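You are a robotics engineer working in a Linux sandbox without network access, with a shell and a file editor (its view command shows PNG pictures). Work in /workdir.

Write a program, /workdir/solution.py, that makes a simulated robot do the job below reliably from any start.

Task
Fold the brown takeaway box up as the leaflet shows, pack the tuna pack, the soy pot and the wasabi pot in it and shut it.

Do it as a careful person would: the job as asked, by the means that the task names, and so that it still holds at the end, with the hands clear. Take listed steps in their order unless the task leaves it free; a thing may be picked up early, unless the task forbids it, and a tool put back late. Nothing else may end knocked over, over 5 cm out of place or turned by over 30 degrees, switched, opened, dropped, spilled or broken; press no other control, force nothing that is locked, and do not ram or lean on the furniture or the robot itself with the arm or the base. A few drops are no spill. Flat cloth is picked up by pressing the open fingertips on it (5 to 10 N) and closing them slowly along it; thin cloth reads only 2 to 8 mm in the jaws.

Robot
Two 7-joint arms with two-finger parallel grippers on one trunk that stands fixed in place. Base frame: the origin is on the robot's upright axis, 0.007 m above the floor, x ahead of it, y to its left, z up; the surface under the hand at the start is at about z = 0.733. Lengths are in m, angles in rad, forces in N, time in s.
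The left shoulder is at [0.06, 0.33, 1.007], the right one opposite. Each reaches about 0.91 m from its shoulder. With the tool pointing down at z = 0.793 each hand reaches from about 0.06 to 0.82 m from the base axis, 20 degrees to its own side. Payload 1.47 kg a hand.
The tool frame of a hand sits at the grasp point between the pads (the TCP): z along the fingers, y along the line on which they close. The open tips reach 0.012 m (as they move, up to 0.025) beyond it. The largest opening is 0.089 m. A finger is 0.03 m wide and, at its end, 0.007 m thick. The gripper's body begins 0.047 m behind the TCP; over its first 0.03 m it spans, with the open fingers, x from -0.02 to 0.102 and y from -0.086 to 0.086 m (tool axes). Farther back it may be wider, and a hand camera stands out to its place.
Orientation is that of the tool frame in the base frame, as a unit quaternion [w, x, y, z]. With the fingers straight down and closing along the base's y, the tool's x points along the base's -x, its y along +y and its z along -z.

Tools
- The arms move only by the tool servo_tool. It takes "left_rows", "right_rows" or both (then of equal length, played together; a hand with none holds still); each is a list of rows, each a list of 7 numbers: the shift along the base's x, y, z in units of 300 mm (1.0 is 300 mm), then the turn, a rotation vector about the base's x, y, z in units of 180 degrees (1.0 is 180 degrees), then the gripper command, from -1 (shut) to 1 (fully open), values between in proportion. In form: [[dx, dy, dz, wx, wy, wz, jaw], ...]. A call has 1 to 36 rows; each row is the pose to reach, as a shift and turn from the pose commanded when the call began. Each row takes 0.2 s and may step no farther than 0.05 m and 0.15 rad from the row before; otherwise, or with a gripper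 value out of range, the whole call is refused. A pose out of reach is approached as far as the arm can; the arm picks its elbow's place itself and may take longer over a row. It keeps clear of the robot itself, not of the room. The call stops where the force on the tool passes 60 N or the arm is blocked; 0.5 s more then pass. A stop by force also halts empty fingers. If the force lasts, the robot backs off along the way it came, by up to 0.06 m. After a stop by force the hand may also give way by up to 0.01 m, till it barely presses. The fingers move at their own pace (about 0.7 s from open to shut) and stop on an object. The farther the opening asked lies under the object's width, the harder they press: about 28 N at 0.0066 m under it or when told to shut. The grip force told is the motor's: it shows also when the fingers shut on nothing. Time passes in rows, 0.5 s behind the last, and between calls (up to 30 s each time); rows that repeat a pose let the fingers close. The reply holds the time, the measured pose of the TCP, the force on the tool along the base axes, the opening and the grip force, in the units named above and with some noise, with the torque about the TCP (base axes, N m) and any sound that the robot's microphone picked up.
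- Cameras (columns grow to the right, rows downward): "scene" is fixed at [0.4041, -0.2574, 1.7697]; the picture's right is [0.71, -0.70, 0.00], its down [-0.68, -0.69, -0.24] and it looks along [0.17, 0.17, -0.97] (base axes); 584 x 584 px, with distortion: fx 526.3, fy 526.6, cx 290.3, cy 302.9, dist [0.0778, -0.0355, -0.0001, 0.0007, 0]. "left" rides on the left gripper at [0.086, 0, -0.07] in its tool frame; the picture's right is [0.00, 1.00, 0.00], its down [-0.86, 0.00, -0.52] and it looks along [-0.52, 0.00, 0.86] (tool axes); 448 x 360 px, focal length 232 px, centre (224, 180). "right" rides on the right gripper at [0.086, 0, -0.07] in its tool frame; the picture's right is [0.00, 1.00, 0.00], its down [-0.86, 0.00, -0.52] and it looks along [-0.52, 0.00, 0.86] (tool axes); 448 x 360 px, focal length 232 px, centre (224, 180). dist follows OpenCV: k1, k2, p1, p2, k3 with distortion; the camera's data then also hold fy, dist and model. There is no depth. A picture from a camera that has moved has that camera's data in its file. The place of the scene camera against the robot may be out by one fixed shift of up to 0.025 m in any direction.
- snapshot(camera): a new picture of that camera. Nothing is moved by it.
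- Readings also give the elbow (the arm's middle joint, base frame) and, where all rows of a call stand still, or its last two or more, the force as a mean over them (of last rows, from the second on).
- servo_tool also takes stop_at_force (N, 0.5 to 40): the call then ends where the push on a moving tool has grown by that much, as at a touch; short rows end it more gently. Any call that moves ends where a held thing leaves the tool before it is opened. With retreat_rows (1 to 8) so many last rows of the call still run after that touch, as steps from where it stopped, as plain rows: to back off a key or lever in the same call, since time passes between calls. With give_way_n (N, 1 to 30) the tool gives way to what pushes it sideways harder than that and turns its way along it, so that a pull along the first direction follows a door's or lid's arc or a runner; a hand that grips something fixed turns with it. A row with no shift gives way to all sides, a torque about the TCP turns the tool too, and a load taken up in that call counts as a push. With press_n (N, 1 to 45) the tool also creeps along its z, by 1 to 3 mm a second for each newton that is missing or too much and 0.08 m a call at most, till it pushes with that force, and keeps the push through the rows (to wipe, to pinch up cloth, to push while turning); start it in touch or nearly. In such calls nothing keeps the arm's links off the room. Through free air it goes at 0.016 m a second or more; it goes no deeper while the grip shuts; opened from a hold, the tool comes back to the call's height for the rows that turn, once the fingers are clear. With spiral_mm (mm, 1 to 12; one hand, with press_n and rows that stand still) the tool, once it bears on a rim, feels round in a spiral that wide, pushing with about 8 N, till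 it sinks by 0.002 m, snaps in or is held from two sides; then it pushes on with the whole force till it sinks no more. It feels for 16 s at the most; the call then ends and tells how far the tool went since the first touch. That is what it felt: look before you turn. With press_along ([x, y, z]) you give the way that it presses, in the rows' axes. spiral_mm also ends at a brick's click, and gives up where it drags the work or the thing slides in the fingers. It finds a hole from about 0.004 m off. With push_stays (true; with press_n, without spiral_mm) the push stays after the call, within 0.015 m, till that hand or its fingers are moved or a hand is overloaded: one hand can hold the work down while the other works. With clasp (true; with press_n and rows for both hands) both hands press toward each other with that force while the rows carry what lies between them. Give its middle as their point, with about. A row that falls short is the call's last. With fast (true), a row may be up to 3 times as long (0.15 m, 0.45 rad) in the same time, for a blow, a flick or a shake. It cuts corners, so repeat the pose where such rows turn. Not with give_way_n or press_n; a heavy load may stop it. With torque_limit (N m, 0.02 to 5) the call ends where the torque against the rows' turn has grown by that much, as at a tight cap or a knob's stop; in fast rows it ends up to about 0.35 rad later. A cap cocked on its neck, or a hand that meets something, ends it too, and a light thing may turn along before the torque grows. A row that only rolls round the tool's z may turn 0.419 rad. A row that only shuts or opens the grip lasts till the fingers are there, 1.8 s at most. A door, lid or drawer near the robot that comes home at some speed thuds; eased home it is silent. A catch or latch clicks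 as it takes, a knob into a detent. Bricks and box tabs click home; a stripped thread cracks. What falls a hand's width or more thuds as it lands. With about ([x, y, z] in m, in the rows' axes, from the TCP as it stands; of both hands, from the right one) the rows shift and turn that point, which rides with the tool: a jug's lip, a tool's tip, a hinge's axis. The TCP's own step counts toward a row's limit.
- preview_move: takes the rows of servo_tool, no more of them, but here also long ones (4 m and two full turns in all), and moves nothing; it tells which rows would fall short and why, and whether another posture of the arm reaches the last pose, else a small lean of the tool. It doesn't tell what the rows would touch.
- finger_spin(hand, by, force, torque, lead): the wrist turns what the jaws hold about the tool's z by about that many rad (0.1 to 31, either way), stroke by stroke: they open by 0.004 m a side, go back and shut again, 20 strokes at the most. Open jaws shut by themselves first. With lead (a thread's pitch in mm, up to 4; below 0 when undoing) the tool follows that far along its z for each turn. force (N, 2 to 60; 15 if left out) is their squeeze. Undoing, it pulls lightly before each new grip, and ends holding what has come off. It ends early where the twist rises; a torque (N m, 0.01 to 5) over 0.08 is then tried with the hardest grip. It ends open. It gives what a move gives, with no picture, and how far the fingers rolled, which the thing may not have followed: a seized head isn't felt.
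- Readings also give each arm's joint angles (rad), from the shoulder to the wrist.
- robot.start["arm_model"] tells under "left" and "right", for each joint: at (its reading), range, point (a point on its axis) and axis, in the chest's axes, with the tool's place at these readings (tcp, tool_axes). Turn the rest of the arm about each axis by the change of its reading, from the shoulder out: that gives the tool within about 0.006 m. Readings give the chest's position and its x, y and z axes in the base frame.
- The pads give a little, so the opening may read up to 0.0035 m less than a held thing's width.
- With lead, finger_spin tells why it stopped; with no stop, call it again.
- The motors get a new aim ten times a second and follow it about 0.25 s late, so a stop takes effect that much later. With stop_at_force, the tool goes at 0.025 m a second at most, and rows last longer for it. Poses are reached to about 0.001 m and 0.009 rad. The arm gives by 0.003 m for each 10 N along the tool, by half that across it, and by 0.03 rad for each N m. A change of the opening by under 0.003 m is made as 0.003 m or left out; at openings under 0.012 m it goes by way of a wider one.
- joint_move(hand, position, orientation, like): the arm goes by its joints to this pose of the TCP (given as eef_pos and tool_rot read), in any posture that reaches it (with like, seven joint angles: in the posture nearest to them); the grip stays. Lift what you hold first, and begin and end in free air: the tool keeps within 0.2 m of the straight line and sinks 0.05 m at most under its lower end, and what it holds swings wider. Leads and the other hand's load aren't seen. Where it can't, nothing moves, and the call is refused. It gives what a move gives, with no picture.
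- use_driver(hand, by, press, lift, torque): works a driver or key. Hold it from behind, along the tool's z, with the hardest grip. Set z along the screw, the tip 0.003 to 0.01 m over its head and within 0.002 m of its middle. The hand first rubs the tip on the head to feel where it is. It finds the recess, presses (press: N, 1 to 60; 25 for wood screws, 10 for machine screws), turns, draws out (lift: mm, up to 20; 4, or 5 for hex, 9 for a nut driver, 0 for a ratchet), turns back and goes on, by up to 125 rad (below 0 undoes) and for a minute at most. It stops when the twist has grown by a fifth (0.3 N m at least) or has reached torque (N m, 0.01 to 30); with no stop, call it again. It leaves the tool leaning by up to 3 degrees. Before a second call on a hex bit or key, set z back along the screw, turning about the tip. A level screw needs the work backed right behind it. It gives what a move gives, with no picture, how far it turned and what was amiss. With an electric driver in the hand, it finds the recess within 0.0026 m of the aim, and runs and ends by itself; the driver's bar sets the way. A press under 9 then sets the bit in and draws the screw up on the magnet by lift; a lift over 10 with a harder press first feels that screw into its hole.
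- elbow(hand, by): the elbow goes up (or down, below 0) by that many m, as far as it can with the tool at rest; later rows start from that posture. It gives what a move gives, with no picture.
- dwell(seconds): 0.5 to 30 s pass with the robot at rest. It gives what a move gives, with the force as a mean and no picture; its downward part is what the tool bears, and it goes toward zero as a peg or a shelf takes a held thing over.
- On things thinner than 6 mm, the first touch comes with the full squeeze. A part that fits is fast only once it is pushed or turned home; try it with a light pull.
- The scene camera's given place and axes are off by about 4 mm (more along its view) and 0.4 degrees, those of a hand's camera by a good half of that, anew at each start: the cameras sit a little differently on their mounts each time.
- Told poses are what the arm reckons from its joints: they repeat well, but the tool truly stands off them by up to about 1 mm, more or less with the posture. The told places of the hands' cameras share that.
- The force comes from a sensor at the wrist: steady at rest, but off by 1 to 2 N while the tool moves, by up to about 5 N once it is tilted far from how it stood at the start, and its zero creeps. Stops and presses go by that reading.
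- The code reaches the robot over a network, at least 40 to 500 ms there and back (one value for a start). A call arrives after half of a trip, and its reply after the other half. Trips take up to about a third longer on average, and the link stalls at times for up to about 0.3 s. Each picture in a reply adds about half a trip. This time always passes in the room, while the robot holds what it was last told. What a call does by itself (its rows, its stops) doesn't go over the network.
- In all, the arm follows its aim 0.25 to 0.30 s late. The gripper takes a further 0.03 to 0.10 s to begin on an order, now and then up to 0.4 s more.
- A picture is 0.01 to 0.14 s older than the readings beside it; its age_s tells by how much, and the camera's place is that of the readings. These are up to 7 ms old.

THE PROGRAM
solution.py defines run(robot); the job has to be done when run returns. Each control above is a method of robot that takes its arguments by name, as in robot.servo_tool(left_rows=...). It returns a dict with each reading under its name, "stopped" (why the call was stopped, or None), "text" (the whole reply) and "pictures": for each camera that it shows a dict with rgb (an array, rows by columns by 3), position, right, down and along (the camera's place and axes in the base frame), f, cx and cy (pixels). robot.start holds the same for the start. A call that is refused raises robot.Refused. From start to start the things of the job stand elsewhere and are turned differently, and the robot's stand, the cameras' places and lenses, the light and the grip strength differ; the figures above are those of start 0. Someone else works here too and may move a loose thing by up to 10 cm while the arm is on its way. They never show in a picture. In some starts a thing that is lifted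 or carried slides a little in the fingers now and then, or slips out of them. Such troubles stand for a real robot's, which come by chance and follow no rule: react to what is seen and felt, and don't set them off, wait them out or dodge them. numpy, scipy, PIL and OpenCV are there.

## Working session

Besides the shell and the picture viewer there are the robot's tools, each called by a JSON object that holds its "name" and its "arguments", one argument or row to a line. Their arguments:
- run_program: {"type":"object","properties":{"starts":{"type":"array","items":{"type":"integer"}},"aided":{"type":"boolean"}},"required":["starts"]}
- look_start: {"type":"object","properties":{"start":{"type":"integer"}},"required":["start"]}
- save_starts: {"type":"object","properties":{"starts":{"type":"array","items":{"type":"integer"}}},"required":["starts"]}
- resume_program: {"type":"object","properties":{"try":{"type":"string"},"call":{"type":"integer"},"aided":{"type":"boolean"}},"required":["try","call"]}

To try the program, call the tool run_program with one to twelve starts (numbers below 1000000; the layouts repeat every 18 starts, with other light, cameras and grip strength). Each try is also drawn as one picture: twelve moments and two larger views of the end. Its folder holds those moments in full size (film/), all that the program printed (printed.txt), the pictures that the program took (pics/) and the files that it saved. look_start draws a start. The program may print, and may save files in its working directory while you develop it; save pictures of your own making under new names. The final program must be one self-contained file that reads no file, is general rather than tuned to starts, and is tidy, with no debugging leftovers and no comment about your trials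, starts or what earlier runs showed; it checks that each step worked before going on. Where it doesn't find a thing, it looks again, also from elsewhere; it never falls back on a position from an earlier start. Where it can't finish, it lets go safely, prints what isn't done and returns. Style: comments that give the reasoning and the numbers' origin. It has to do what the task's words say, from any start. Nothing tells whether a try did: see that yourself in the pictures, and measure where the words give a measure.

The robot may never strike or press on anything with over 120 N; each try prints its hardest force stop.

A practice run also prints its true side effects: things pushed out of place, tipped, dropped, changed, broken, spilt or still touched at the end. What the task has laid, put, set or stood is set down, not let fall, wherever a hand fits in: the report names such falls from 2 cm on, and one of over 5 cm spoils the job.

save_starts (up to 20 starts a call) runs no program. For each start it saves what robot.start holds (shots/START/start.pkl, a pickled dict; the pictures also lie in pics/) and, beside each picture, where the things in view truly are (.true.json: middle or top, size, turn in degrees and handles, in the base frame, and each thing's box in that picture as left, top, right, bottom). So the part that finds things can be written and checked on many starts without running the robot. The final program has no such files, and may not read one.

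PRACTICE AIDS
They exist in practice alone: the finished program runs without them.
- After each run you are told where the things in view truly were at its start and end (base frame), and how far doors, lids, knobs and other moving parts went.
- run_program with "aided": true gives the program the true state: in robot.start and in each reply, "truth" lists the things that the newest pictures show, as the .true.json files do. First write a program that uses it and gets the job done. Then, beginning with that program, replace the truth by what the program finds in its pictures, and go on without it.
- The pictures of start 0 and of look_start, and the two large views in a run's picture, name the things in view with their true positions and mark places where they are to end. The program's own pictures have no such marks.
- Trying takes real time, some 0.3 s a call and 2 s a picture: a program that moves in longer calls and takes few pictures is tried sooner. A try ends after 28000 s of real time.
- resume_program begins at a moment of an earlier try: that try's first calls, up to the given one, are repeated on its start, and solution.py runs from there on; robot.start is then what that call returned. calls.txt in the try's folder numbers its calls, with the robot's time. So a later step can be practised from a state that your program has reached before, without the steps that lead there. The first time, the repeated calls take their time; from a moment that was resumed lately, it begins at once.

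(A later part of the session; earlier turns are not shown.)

```bash
cd /workdir && cp -r src bak/s064 2>/dev/null; wc -l src/*.py && cat mk && cat src/a_geom.py src/c_arms.py
```

```text
  218 src/a_geom.py
  256 src/b_vision.py
  162 src/c_arms.py
  224 src/d_job.py
  388 src/e_fold.py
  164 src/f_pack.py
   64 src/g_run.py
   74 src/z_dev.py
 1550 total
#!/usr/bin/env python3
"""mk [last] [try first]: dev build; mk final: clean build"""
import sys,glob,base64,pickle
a=sys.argv[1:]
src=''.join(open(f).read() for f in sorted(glob.glob('/workdir/src/[a-y]*.py')))
if a==['final']:
    src=''.join(l for l in src.splitlines(True) if not l.rstrip().endswith('#DEV'))
else:
    last=a[0] if a else None; st=first=None
    if len(a)>1:
        first=a[2]; d=glob.glob(f'/workdir/runs/{a[1]}*')[0]; b=open(f'{d}/state_{first}.pkl','rb').read(); st=base64.b64encode(b); print(d,'call',pickle.loads(b)[0])
    src+=open('/workdir/src/z_dev.py').read()+f'STATE={st!r}\nFIRST={first!r}\nLAST={last!r}\n'
compile(src,'solution.py','exec'); open('/workdir/solution.py','w').write(src)
"""Fold the takeaway box, pack the tuna pack, the soy pot and the wasabi pot, and shut it.

The card springs back: a crease keeps about 0.6 of the angle it was bent to. Panels that have
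to stand by themselves are therefore bent far past the upright, one hand holding the work while
the other folds. One lid wing is left springy on purpose: its friction keeps the lid shut.

Lengths are in m, angles in degrees. The box's own axes have their origin on the table under the
middle of its floor, with x to its far side, y to its front wall and z up.
"""
import re
from functools import partial
from itertools import combinations
from typing import NamedTuple

import cv2
import numpy as np
from scipy.optimize import least_squares
from scipy.spatial.transform import Rotation

X, Y, Z = np.eye(3)
HANDS = ("left", "right")
CAMERAS = HANDS + ("scene",)


class Trouble(Exception):
    """A step did not come out as it should."""


# ---------------------------------------------------------------------------------- geometry

def sind(angle):
    return np.sin(np.radians(angle))


def cosd(angle):
    return np.cos(np.radians(angle))


def unit(v):
    return np.asarray(v, float) / np.linalg.norm(v, axis=-1, keepdims=True)


def dot(a, b):
    return np.sum(a * b, axis=-1)


def wrap(angle, period=360):
    return (angle + period / 2) % period - period / 2


def rot(axis, angle):
    return cv2.Rodrigues(unit(axis) * np.radians(angle))[0]


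def raised(direction, angle):
    """A level direction turned upward."""
    return direction * cosd(angle) + Z * sind(angle)


def frame(fingers, camera):
    """Tool axes with the fingers pointing one way and the hand's camera to one side."""
    z = unit(fingers)
    x = unit(camera - z * (camera @ z))
    return np.column_stack([x, np.cross(z, x), z])


def leaning(toward, angle, camera):
    """Tool axes with the fingers down and the wrist leaning over toward a side."""
    return frame(-Z * cosd(angle) - unit(toward) * sind(angle), camera)


def tip_length(opening):
    """How far the fingertips reach past the TCP: they swing on links 55 mm long."""
    return np.sqrt(0.055 ** 2 - (opening / 2 - 0.009) ** 2) - 0.0295


class Pose(NamedTuple):
    """Place of the TCP, tool axes and opening of one hand."""
    p: np.ndarray
    R: np.ndarray
    w: float

    def shifted(self, by):
        return self._replace(p=self.p + by)

    def opened(self, w):
        return self._replace(w=w)

    def swung(self, pivot, axis, angle):
        turn = rot(axis, angle)
        return Pose(pivot + turn @ (self.p - pivot), turn @ self.R, self.w)

    def tips(self):
        return self.p + self.R[:, 2] * tip_length(self.w)


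def tips_at(point, R, w=0.0, spot=(0, 0)):
    """The pose that brings a spot of the fingertips (tool x, y from their middle) to a point."""
    return Pose(point - R @ [*spot, tip_length(w)], R, w)


# ----------------------------------------------------------------------------------- the box

# The cut of the blank, measured on pictures of it; its scale is fitted anew in each run.
CARD = 0.003
SIDE_X, END_Y, EAR_Y = 0.0865, 0.0915, 0.088      # creases round the floor, and of the ears
WALL, LID, WING_X, TUCK = 0.0512, 0.1728, 0.082, 0.042   # TUCK: depth of the wings and the flap
RIM = WALL + CARD
NEAR, FAR = -1, 1
SIDE_NAME = {NEAR: "near", FAR: "far"}


class Panel(NamedTuple):
    parent: str
    outward: np.ndarray     # across its crease, in the flat blank
    crease: float           # how far out that crease lies
    outline: np.ndarray     # convex, counter-clockwise


def cut_blank():
    def panel(parent, outward, crease, corners):
        hull = cv2.convexHull(np.float32(corners))[:, 0]
        return Panel(parent, outward, crease, np.column_stack([hull, np.full(len(hull), CARD / 2)]))

    def strip(parent, way, y0, y1, half0, half1):
        corners = [(s * half, way * y) for s in (-1, 1) for half, y in ((half0, y0), (half1, y1))]
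        return panel(parent, way * Y, y0, corners)

    top, end = END_Y + WALL, END_Y + WALL + LID
    panels = {"floor": strip("", 1, -END_Y, END_Y, SIDE_X, SIDE_X),
              "front": strip("floor", 1, END_Y, top, SIDE_X, SIDE_X),
              "top": strip("front", 1, top, 0.1494, 0.084, 0.084),
              "inner": strip("top", 1, 0.1494, 0.199, 0.084, 0.0815),
              "back": strip("floor", -1, END_Y, top, SIDE_X, SIDE_X),
              "lid": strip("back", -1, top, end, WING_X, WING_X),
              "flap": strip("lid", -1, end, end + TUCK, 0.077, 0.066)}
    ear = np.array([(0.089, EAR_Y), (0.089, 0.147), (0.125, 0.147), (0.135, 0.128), (0.135, EAR_Y)])
    wing = np.array([(WING_X, 0.149), (0.092, 0.153), (0.102, 0.162), (0.113, 0.175),
                     (0.124, 0.194), (0.124, 0.295), (WING_X, 0.309)])
    for s, name in SIDE_NAME.items():
        corners = [(s * x, y) for x in (SIDE_X, SIDE_X + WALL) for y in (-EAR_Y, EAR_Y)]
        panels[name + " side"] = panel("floor", s * X, SIDE_X, corners)
        panels[name + " front ear"] = panel(name + " side", Y, EAR_Y, ear * (s, 1))
        panels[name + " back ear"] = panel(name + " side", -Y, EAR_Y, ear * (s, -1))
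        panels[name + " wing"] = panel("lid", s * X, WING_X, wing * (s, -1))
    return panels


def sample_edges(panels, gap=0.005):
    """Points along all edges of all panels: the panel's number, the place, the edge's direction."""
    numbers, places, directions = [], [], []
    for number, panel in enumerate(panels.values()):
        for a, b in zip(panel.outline, np.roll(panel.outline, -1, axis=0)):
            count = int(np.linalg.norm(b - a) / gap)
            for t in (np.arange(count) + 0.5) / count:
                numbers.append(number)
                places.append(a + (b - a) * t)
                directions.append(unit(b - a))
    return np.array(numbers), np.array(places), np.array(directions)


PANELS = cut_blank()
EDGE_PANEL, EDGE_PLACE, EDGE_DIRECTION = sample_edges(PANELS)


class Box(dict):
    """What is known of the box: x, y, yaw, the table's z, its scale and the angle of each crease."""

    def axes(self):
        return rot(Z, self["yaw"])

    def point(self, p):
        return [self["x"], self["y"], self["z"]] + self["scale"] * np.asarray(p, float) @ self.axes().T

    def middle(self):
        return self.point([0, 0, 0])

    def local(self, p):
        return (p - self.middle()) @ self.axes() / self["scale"]

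    def apart(self, other, times=1):
        """Whether two places of the box differ by more than handling and a rough search explain."""
        return max(np.linalg.norm(self.middle() - other.middle()) / 0.016,
                   abs(self["yaw"] - other["yaw"]) / 5) > times

    def slide(self, by):
        self.update(x=self["x"] + by[0], y=self["y"] + by[1])

    def placements(self):
        """For each panel the matrix and shift that take it from the flat blank to the base frame."""
        placed = {"floor": (self["scale"] * self.axes(), self.middle())}
        for name, panel in PANELS.items():
            if panel.parent:
                M, shift = placed[panel.parent]
                fold = rot(np.cross(panel.outward, Z), self[name])
                crease = panel.outward * panel.crease + Z * CARD / 2
                placed[name] = (M @ fold, shift + M @ (crease - fold @ crease))
        return placed

    def edges(self):
        """The edge samples in the base frame: places, directions and their panels' normals."""
        M, shift = (np.array(part)[EDGE_PANEL] for part in zip(*self.placements().values()))
        return (np.einsum("nij,nj->ni", M, EDGE_PLACE) + shift,
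                np.einsum("nij,nj->ni", M, EDGE_DIRECTION), M[:, :, 2])

    def covers(self, eye, points):
        """Whether the lines of sight from the eye through the points meet card."""
        met = np.zeros(len(points), bool)
        for name, (M, shift) in self.placements().items():
            back = np.linalg.inv(M)
            origin, rays = back @ (eye - shift), (points - eye) @ back.T
            reach = (CARD / 2 - origin[2]) / (rays[:, 2] + 1e-12)
            outline = PANELS[name].outline
            inward = np.cross(Z, np.roll(outline, -1, axis=0) - outline)
            depth = (origin + reach[:, None] * rays) @ inward.T - dot(outline, inward)
            met |= (reach > 0) & (depth >= 0).all(axis=1)
        return met


# -------------------------------------------------------------------------------------- arms

FINGER_WIDE, FINGER_THICK = 0.015, 0.007    # half a finger's width; its thickness at the tip
STIFFNESS = 1700                            # N/m by which an arm gives way, at its stiffest
SHOULDER = {"left": np.array([0.06, 0.33, 1.007]), "right": np.array([0.06, -0.33, 1.007])}


def within_reach(hand, pose):
    """Leans a hand about its fingertips toward its shoulder, as far as it takes to get there.
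    By the arm's model the wrist lies 0.247 behind the TCP and 0.076 aside, and at most 0.649 from
    the shoulder; the last 0.012 of that are left unused, for a straight arm moves badly."""
    axis = np.cross(pose.R[:, 2], pose.p - SHOULDER[hand])
    for angle in np.arange(0, 25, 0.25):
        leant = pose.swung(pose.tips(), axis, angle)
        x, y, z = (leant.p - SHOULDER[hand]) @ leant.R
        if np.hypot(z - 0.247, np.hypot(x, y) - 0.076) < 0.637:
            break
    return leant


def turn_between(a, b):
    return Rotation.from_matrix(b.R @ a.R.T).as_rotvec()


def between(a, b, t):
    turn = Rotation.from_rotvec(turn_between(a, b) * t).as_matrix()
    return Pose(a.p + (b.p - a.p) * t, turn @ a.R, a.w + (b.w - a.w) * t)


def straight_rows(start, end, step, turn):
    """Rows that take both hands from one pair of poses to the next in short enough steps."""
    count = max(max(np.linalg.norm(end[h].p - start[h].p) / step,
                    np.linalg.norm(turn_between(start[h], end[h])) / turn) for h in HANDS)
    count = max(1, int(np.ceil(count)))
    return [{h: between(start[h], end[h], (i + 1) / count) for h in HANDS} for i in range(count)]


class Arms:
    """Moves the hands through poses, and keeps track of where they are aimed and what they feel."""

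    def __init__(self, robot):
        self.robot, self.reply = robot, robot.start
        self.aim = {hand: self.measured(hand) for hand in HANDS}
        self.told = dict(self.aim)      # what the robot counts rows from; a stop resets it
        self.zero = {hand: np.zeros(3) for hand in HANDS}
        self.clicks = 0

    def measured(self, hand):
        w, x, y, z = self.reply[hand + "_tool_rot"]
        return Pose(np.array(self.reply[hand + "_eef_pos"]), Rotation.from_quat([x, y, z, w]).as_matrix(),
                    self.reply[hand + "_opening"])

    def force(self, hand):
        return np.array(self.reply[hand + "_ft_force"]) - self.zero[hand]

    def tare(self, hand):
        """The force reading drifts with the hand's tilt, so it is zeroed in free air before use."""
        self.zero[hand] = np.array(self.reply[hand + "_ft_force"])

    def relaxed(self, hand):
        """Where the hand truly is, without the push that its aim adds."""
        return self.measured(hand).opened(self.aim[hand].w)

    def move(self, ways, step=0.04, turn=0.13, rest=0.0, touch=None):
        """Takes each hand in `ways` through its poses, leg by leg together, and rests there for
        some seconds. A hand without poses keeps its aim, and so its push. With `touch` (N) the
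        move ends at a touch, and tells whether there was one."""
        moving = list(ways)
        ways = {h: [way] if isinstance(way, Pose) else list(way) for h, way in {**self.aim, **ways}.items()}
        rows = [self.aim]
        for leg in range(max(map(len, ways.values()))):
            end = {hand: within_reach(hand, way[min(leg, len(way) - 1)]) for hand, way in ways.items()}
            rows += straight_rows(rows[-1], end, step, turn)
        rows = rows[1:] + rows[-1:] * round(rest / 0.2)
        while rows:
            rows = straight_rows(self.told, rows[0], 0.049, 0.149) + rows[1:]
            done, stopped = self.play(rows[:36], touch)
            if "as much as was asked" in stopped:
                self.aim.update({hand: self.told[hand] for hand in moving})
                return True
            if stopped and "held thing" not in stopped:     # the steps check their grips themselves
                self.aim = dict(self.told)
                raise Trouble(stopped)
            rows = rows[done:]
            if stopped:     # the stop has taken all push away: it is built up again first
                rows = [self.aim] * 3 + rows
        return False

    def play(self, rows, touch):
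        """One call of the servo tool; gives how many rows ran and why it stopped."""
        arguments = {"stop_at_force": touch} if touch else {}
        for hand, told in self.told.items():
            arguments[hand + "_rows"] = [
                np.r_[(row[hand].p - told.p) / 0.3, turn_between(told, row[hand]) / np.pi,
                      np.clip(row[hand].w / 0.0445 - 1, -1, 1)].tolist() for row in rows]
        self.reply = self.robot.servo_tool(**arguments)
        text, stopped = self.reply["text"], self.reply["stopped"] or ""
        self.clicks += sum(line.count("click") for line in text.splitlines() if line.startswith("heard"))
        short = "".join(re.findall(r".*out of reach.*", text))
        row = re.search(r"row (\d+)", stopped + short)
        done = int(row.group(1)) if row else len(rows)
        self.aim = dict(rows[done - 1])
        self.told = {hand: self.relaxed(hand) if stopped or hand + " hand" in short else self.aim[hand]
                     for hand in HANDS}
        return done, stopped + short

    def go(self, hand, way, **how):
        return self.move({hand: way}, **how)

    def rise(self, hand, by, **how):
        self.go(hand, self.relaxed(hand).shifted(by * Z), **how)

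    def grip(self, hand, w):
        """Sets the opening, and gives the one that the fingers reach."""
        self.go(hand, self.aim[hand].opened(w), rest=0.8)
        return self.measured(hand).w

    def squeeze(self, hand, force):
        """Squeezes for a moment harder than a plain grip does, and gives the opening afterwards.
        The only tool that sets the squeeze also rolls the wrist; the least roll is asked and undone."""
        self.reply = self.robot.finger_spin(hand=hand, by=-0.1, force=force)
        self.told = {either: self.measured(either) for either in HANDS}
        return self.grip(hand, 0)

    def push(self, forces):
        """Aims hands that are in touch so much deeper that they push with these forces."""
        for _ in range(2):
            self.move({hand: self.aim[hand].shifted((wanted + self.force(hand)) / STIFFNESS)
                       for hand, wanted in forces.items()}, step=0.005, rest=0.4)

    def touch_down(self, hand, pose, above=0.015):
        """Lowers the hand onto what should be at this pose; gives how much higher it was met."""
        self.go(hand, pose.shifted(above * Z), rest=0.4)
        self.tare(hand)
        while self.go(hand, pose.shifted(-max(0.01, 0.8 * above) * Z), step=0.0015, touch=2):
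            height = self.measured(hand).p[2] - pose.p[2]
            # The force is unsteady in motion; a true touch still shows at rest, a little deeper.
            self.go(hand, pose.shifted((height - 0.0012) * Z), rest=0.2)
            if self.force(hand)[2] > 1:
                return height
        raise Trouble(f"the {hand} hand met nothing where it was to touch down")

    def press(self, hand, pose, force=20, above=0.015):
        self.touch_down(hand, pose, above)
        self.push({hand: -force * Z})

    def unwind(self, hand, pose):
        """Goes to a pose in the plain posture, elbow up and no twist in the arm, from which all
        the later moves stay inside the joints' ranges."""
        pose, side = within_reach(hand, pose), 1 if hand == "right" else -1
        dx, dy, _ = pose.p - SHOULDER[hand]
        heading = np.arctan2(dy, dx)
        roll = wrap(np.arctan2(pose.R[1, 0], pose.R[0, 0]) - heading, 2 * np.pi)
        self.reply = self.robot.joint_move(
            hand=hand, position=pose.p.tolist(),
            orientation=np.roll(Rotation.from_matrix(pose.R).as_quat(), 1).tolist(),
            like=np.array([side * heading, 0.2, 0, 1.9, 0, 1.0, -side * roll]).tolist())
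        self.aim[hand] = self.told[hand] = self.relaxed(hand)
        if self.reply["stopped"]:
            raise Trouble(self.reply["stopped"])
```

```bash
cd /workdir && cat src/b_vision.py
```

```text
# ------------------------------------------------------------------------------------ vision

class View:
    """A picture with its camera. `mounts` holds each camera's error: a shift and a small turn."""

    def __init__(self, camera, picture, mounts):
        self.camera, self.picture, self.mounts = camera, picture, mounts
        self.axes = np.array([picture[key] for key in ("right", "down", "along")])
        self.rgb = cv2.GaussianBlur(picture["rgb"].astype(np.float32), (0, 0), 0.7) + 5
        # Card has about 0.45 more of this than the grey table, in any light and any shade.
        self.warmth = np.log(self.rgb[..., 0] / self.rgb[..., 2])
        self.light = np.log(self.rgb.mean(axis=2))

    def eye(self):
        return self.picture["position"] + self.mounts[self.camera][:3] @ self.axes

    def seen(self, points):
        """Points in the camera's own axes."""
        d = (points - self.eye()) @ self.axes.T
        return d + np.cross(d, self.mounts[self.camera][3:])

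    def pixel_size(self, points):
        return np.abs(self.seen(points)[..., 2]) / self.picture["f"]

    def sample(self, layer, points):
        """A layer of the picture at a 2-D array of points; NaN for those out of sight."""
        c, d = self.picture, self.seen(points)
        depth = np.maximum(d[..., 2], 1e-4)
        x, y = np.clip(d[..., 0] / depth, -1.2, 1.2), np.clip(d[..., 1] / depth, -1.2, 1.2)
        k1, k2, p1, p2, k3 = c.get("dist", np.zeros(5))
        r2 = x * x + y * y
        radial = 1 + r2 * (k1 + r2 * (k2 + r2 * k3))
        u = c["cx"] + c["f"] * (x * radial + 2 * p1 * x * y + p2 * (r2 + 2 * x * x))
        v = c["cy"] + c.get("fy", c["f"]) * (y * radial + p1 * (r2 + 2 * y * y) + 2 * p2 * x * y)
        return cv2.remap(layer, np.float32(u - 0.5), np.float32(v - 0.5), cv2.INTER_LINEAR,
                         borderValue=(np.nan,) * 3)


def level_grid(middle, half, cell):
    """A square grid of points round a middle, rows along x and columns along y."""
    steps = np.arange(-round(half / cell), round(half / cell) + 1) * cell
    return middle + steps[:, None, None] * X + steps[None, :, None] * Y


def outline_in(view, box):
    """The edge samples that bound the box in this view: their numbers, places, directions, the
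    way out of the card across the line of sight, and how far the card's thickness shows that way."""
    places, directions, normals = box.edges()
    eye = view.eye()
    out = unit(np.cross(directions, places - eye))
    margin = np.maximum(0.004, 3 * view.pixel_size(places))[:, None]
    ahead, behind = (box.covers(eye, places + way * margin * out) for way in (1, -1))
    out[ahead] *= -1
    keep = (ahead != behind) & ~box.covers(eye, places + 0.0003 * out)
    keep &= np.isfinite(view.sample(view.light, places[None])[0])
    return (np.flatnonzero(keep), places[keep], directions[keep], out[keep],
            CARD / 2 * np.abs(dot(normals, out))[keep])


def search_box(box, views, reach, turn):
    """Moves the box to the place within this reach and turn where its outline best parts warm
    from grey; good to about one cell."""
    cell = 0.005
    middle, steps = box.point([0, 0, CARD]), round(reach / cell)
    turns = np.arange(-turn, turn + 1, 2.0)
    score = np.zeros((len(turns), 2 * steps + 1, 2 * steps + 1), np.float32)
    for view in views:
        _, places, _, out, _ = outline_in(view, box)
        eye, pair = view.eye(), []
        for way in (-1, 1):     # a point just inside and one just outside, cast on the table
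            rays = (places + way * 1.3 * cell * out - eye)[::2]
            pair.append(eye + rays * (middle[2] - eye[2]) / np.minimum(rays[:, 2:], -1e-6) - middle)
        pairs = np.stack(pair, axis=1)
        pairs = pairs[np.linalg.norm(pairs, axis=2).max(axis=1) < 0.44]
        warmth = view.sample(view.warmth, level_grid(middle, 0.45 + steps * cell, cell))
        windows = np.lib.stride_tricks.sliding_window_view(warmth, score.shape[1:])
        for k, angle in enumerate(turns):
            for inside, outside in np.rint((pairs @ rot(Z, angle).T + 0.45) / cell).astype(int):
                step = windows[inside[0], inside[1]] - windows[outside[0], outside[1]]
                score[k] += np.fmin(np.fmax(step, 0.05), 0.3)
    moves = np.stack(np.meshgrid(turns, *[np.arange(-steps, steps + 1) * cell] * 2, indexing="ij"), -1)
    score -= np.abs(moves) @ [0.05, 20, 20]     # of equally good places, take the nearest
    for key, change in zip(("yaw", "x", "y"), moves.reshape(-1, 3)[score.argmax()]):
        box[key] += change


def match_edges(view, box, reach):
    """Seeks the card's edge near each sample of the outline. Gives the samples' numbers, the
    planes of sight on which they were found (camera axes), the thickness shown and the accuracy."""
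    numbers, places, directions, out, thickness = outline_in(view, box)
    if not len(numbers):
        return numbers, places, thickness, thickness
    pixel = view.pixel_size(places)[:, None]
    offsets = np.linspace(-1, 1, 41) * np.maximum(reach, 2.5 * pixel)
    line = places[:, None] + (thickness[:, None] + offsets)[..., None] * out[:, None]

    def beside(layer, by):
        points = line + by[..., None] * out[:, None]
        return np.mean([view.sample(layer, points + t * directions[:, None])
                        for t in (-0.0017, 0, 0.0017)], axis=0)

    gap = np.maximum(1.5 * pixel, reach / 8)
    step = np.nan_to_num(beside(view.warmth, -gap) - beside(view.warmth, gap))
    # Where it is much darker outside, that is a black finger in front of the card.
    step[beside(view.light, 2 * gap + 0.002) < beside(view.light, -2 * gap) - 0.8] = 0
    best = step.argmax(axis=1)
    height = step.max(axis=1)
    close = np.abs(offsets - offsets[np.arange(len(best)), best][:, None]) < 1.5 * gap
    # Blur shifts a step in warmth toward its darker side; weighting by the light undoes that.
    step = np.nan_to_num(step * close * np.exp(beside(view.light, gap) + beside(view.light, -gap)))
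    weight = np.maximum(step - 0.7 * step.max(axis=1, keepdims=True), 0) + 1e-9
    found = (line * weight[..., None]).sum(axis=1) / weight.sum(axis=1)[:, None]
    planes = unit(np.cross(view.seen(found), view.seen(found + 0.01 * directions)))
    planes *= np.sign(dot(planes, view.seen(found + 0.01 * out)))[:, None]
    good = (height > 0.14) & (best > 1) & (best < 39)
    return numbers[good], planes[good], thickness[good], np.hypot(0.0005, 0.6 * pixel[good, 0])


# How far the cameras may sit from their told places (m) and axes (rad), by the robot's data sheet.
MOUNT_PLAY = {"scene": [0.015] * 3 + [0.007] * 3, **dict.fromkeys(HANDS, [0.0025] * 3 + [0.004] * 3)}
WELL_SEEN = 0.3     # the arms may hide half of the outline; at a wrong place far less of it fits


def fit_box(box, views, play, calibrate=False):
    """Fits the entries named in `play` (with how far each may be out), and on request the
    cameras' mounts, to the card's edges. Gives the share of the outline that then lies on one."""
    mounts = views[0].mounts
    cameras = list(mounts) if calibrate else []
    start = np.concatenate([[box[key] for key in play]] + [mounts[camera] for camera in cameras])
    spread = np.concatenate([list(play.values())] + [MOUNT_PLAY[camera] for camera in cameras])

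    def errors(change, matches):
        values = start + change * spread
        box.update(zip(play, values))
        mounts.update(zip(cameras, values[len(play):].reshape(-1, 6)))
        places = box.edges()[0]
        misfit = np.concatenate([(dot(view.seen(places[numbers]), planes) + thickness) / accuracy
                                 for view, (numbers, planes, thickness, accuracy) in zip(views, matches)])
        # Cauchy's loss, so that the edges of an arm in the way count for little.
        return np.concatenate([np.sign(misfit) * np.sqrt(2 * np.log1p(misfit ** 2 / 2)), 2 * change])

    change = np.zeros(len(start))
    for reach in (0.012, 0.007, 0.004, 0.003):
        matches = [match_edges(view, box, reach) for view in views]
        result = least_squares(errors, change, args=(matches,), x_scale="jac", ftol=1e-4, max_nfev=20)
        change = result.x
        errors(change, matches)
    dev.fit(views, matches, result)  #DEV
    dev.doubt = dict(zip(play, 2 * spread * np.sqrt(np.diag(np.linalg.inv(result.jac.T @ result.jac)))))  #DEV
    in_sight = sum(len(outline_in(view, box)[0]) for view in views)
    return (np.abs(result.fun[:-len(change)]) < 1.5).sum() / max(in_sight, 100)


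def shows_at(box, views, name, angle):
    """Whether there is card where a panel would be at another angle, and where the box as it is
    thought to be has none."""
    places = Box(box, **{name: angle}).edges()[0][EDGE_PANEL == list(PANELS).index(name)]
    places = 0.7 * places + 0.3 * places.mean(axis=0)
    excess = np.concatenate([(view.sample(view.warmth, places[None])[0] - grey_warmth(view))
                             [~box.covers(view.eye(), places)] for view in views])
    dev.say("    shows", name, (excess > 0.25).sum(), (excess <= 0.25).sum())  #DEV
    return (excess > 0.25).sum() > (excess <= 0.25).sum() + 5


def table_front(views, z):
    """The table's front edge as (x at y = 0, slope): the longest straight step from the dark
    floor to the lighter top."""
    cell, middle = 0.004, np.array([0.35, -0.1, z])
    grid = level_grid(middle, 0.45, cell)
    steps = np.zeros(grid.shape[:2], np.float32)
    for view in views:
        blue = np.log(view.sample(view.rgb, grid)[..., 2])
        warmth = view.sample(view.warmth, grid)
        grey = np.abs(warmth - grey_warmth(view)) < 0.17
        steps[3:-3] += np.nan_to_num(np.clip(blue[6:] - blue[:-6], 0, 0.7)) * grey[6:]
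    ys, columns = grid[0, :, 1], np.arange(grid.shape[1])
    lines = [(x, slope) for x in np.arange(0.12, 0.56, cell) for slope in np.arange(-0.4, 0.4, 0.01)]
    return max(lines, key=lambda line: steps[
        np.rint((line[0] + line[1] * ys - grid[0, 0, 0]) / cell).astype(int), columns].sum())


def grey_warmth(view):
    """The warmth of grey things in this picture: they are the coolest of what is not dark."""
    return np.percentile(view.warmth[view.light > np.median(view.light) - 0.3], 15)


def table_grey(view):
    grey = (view.light > np.median(view.light) - 0.3) & (np.abs(view.warmth - grey_warmth(view)) < 0.08)
    return np.median(view.rgb[grey], axis=0)


TUNA, SOY, WASABI = GOODS = ("tuna pack", "soy pot", "wasabi pot")
GOODS_HEIGHT = 0.02
# Length, width, their ratio and the share of its rectangle that a thing fills; then how far each may be out.
POT_SHAPE = (0.046, 0.044, 0.98, 0.8), (0.012, 0.012, 0.25, 0.08)
SHAPES = {TUNA: ((0.101, 0.049, 0.48, 0.95), (0.022, 0.016, 0.16, 0.1)), SOY: POT_SHAPE, WASABI: POT_SHAPE}


class Thing(NamedTuple):
    middle: np.ndarray
    along: np.ndarray       # the direction of its length
    length: float
    width: float

    def outline(self):
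        """Points round it, taken as a block with round ends."""
        out = np.array([rot(Z, angle) @ self.along for angle in range(0, 360, 15)])
        spine = np.linspace(-1, 1, 7)[:, None] * self.along * max(self.length - self.width, 0) / 2
        return (self.middle + spine[:, None] + out * self.width / 2).reshape(-1, 3)


def blobs_in(mask, unseen):
    """The convex outlines of a mask's patches that lie wholly in sight, without print and specks."""
    disc = cv2.getStructuringElement(cv2.MORPH_ELLIPSE, (7, 7))
    mask = cv2.morphologyEx(cv2.morphologyEx(np.uint8(mask), cv2.MORPH_CLOSE, disc), cv2.MORPH_OPEN, disc)
    return [cv2.convexHull(c) for c in cv2.findContours(mask, cv2.RETR_EXTERNAL, cv2.CHAIN_APPROX_NONE)[0]
            if 250 < cv2.contourArea(c) < 9000 and not unseen[c[:, 0, 1], c[:, 0, 0]].any()]


def find_goods(view, middle, half, grey):
    """The goods seen in a level square at the height of their tops: a red block, a black and a green
    disc. `grey` is the table's colour in this camera."""
    cell = 0.001
    grid = level_grid(middle, half, cell)
    r, g, b = np.moveaxis(np.log(view.sample(view.rgb, grid) / grey), -1, 0)
    red = r - g - 0.7 * (g - b)     # about nil for grey, and for the brown of card and wood too
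    # Glare and the tray's reflections change the colours, so several limits are tried for each.
    masks = {TUNA: [red > limit for limit in (0.12, 0.2, 0.35)],
             WASABI: [(red < -limit) & (g - b > 1.3 * (g - r)) for limit in (0.2, 0.35, 0.5)],
             SOY: [(g < np.log(limit)) & (np.abs(red) < 0.2) & (r - b < 0.4) for limit in (0.2, 0.28, 0.4, 0.55, 0.7)]}
    _, down, depth = np.moveaxis(view.seen(grid), -1, 0)
    # The hand's own knuckles, with their round black screws, fill the picture's lowest quarter.
    unseen = cv2.dilate(np.uint8(np.isnan(g) | (down > 0.38 * depth)), np.ones((5, 5)), borderValue=1) > 0
    found = {}
    for name in GOODS:
        usual, play = SHAPES[name]
        best = 1.0
        for blobs in (blobs_in(mask, unseen) for mask in masks[name]):
            # A label may part a thing in two.
            for blob in blobs + [cv2.convexHull(np.vstack(pair)) for pair in combinations(blobs, 2)]:
                corners = cv2.boxPoints(cv2.minAreaRect(blob))[:, ::-1] * cell
                sides = sorted(np.diff(corners[:3], axis=0), key=np.linalg.norm)[::-1]
                size, place = np.linalg.norm(sides, axis=1), grid[0, 0] + [*corners.mean(axis=0), 0]
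                fill = cv2.contourArea(blob) * cell ** 2 / size.prod()
                # Seen aslant, its wall adds to the patch; less so for the pots, which taper.
                slant = (place - view.eye()) / (view.eye()[2] - place[2]) * [1, 1, 0] * GOODS_HEIGHT
                if name != TUNA:
                    slant *= 1 - 0.004 / max(np.linalg.norm(slant), 0.004)
                size, place = size - np.abs(unit(sides) @ slant[:2]), place + slant / 2
                misfit = np.hypot(np.linalg.norm((np.r_[size, size[1] / size[0], fill] - usual) / play),
                                  np.linalg.norm(place - middle) / (2 * half))
                if misfit < best:
                    best, found[name] = misfit, Thing(place, unit([*sides[0], 0]), *size)
                    dev.misfit[name] = misfit, fill  #DEV
    return found
```

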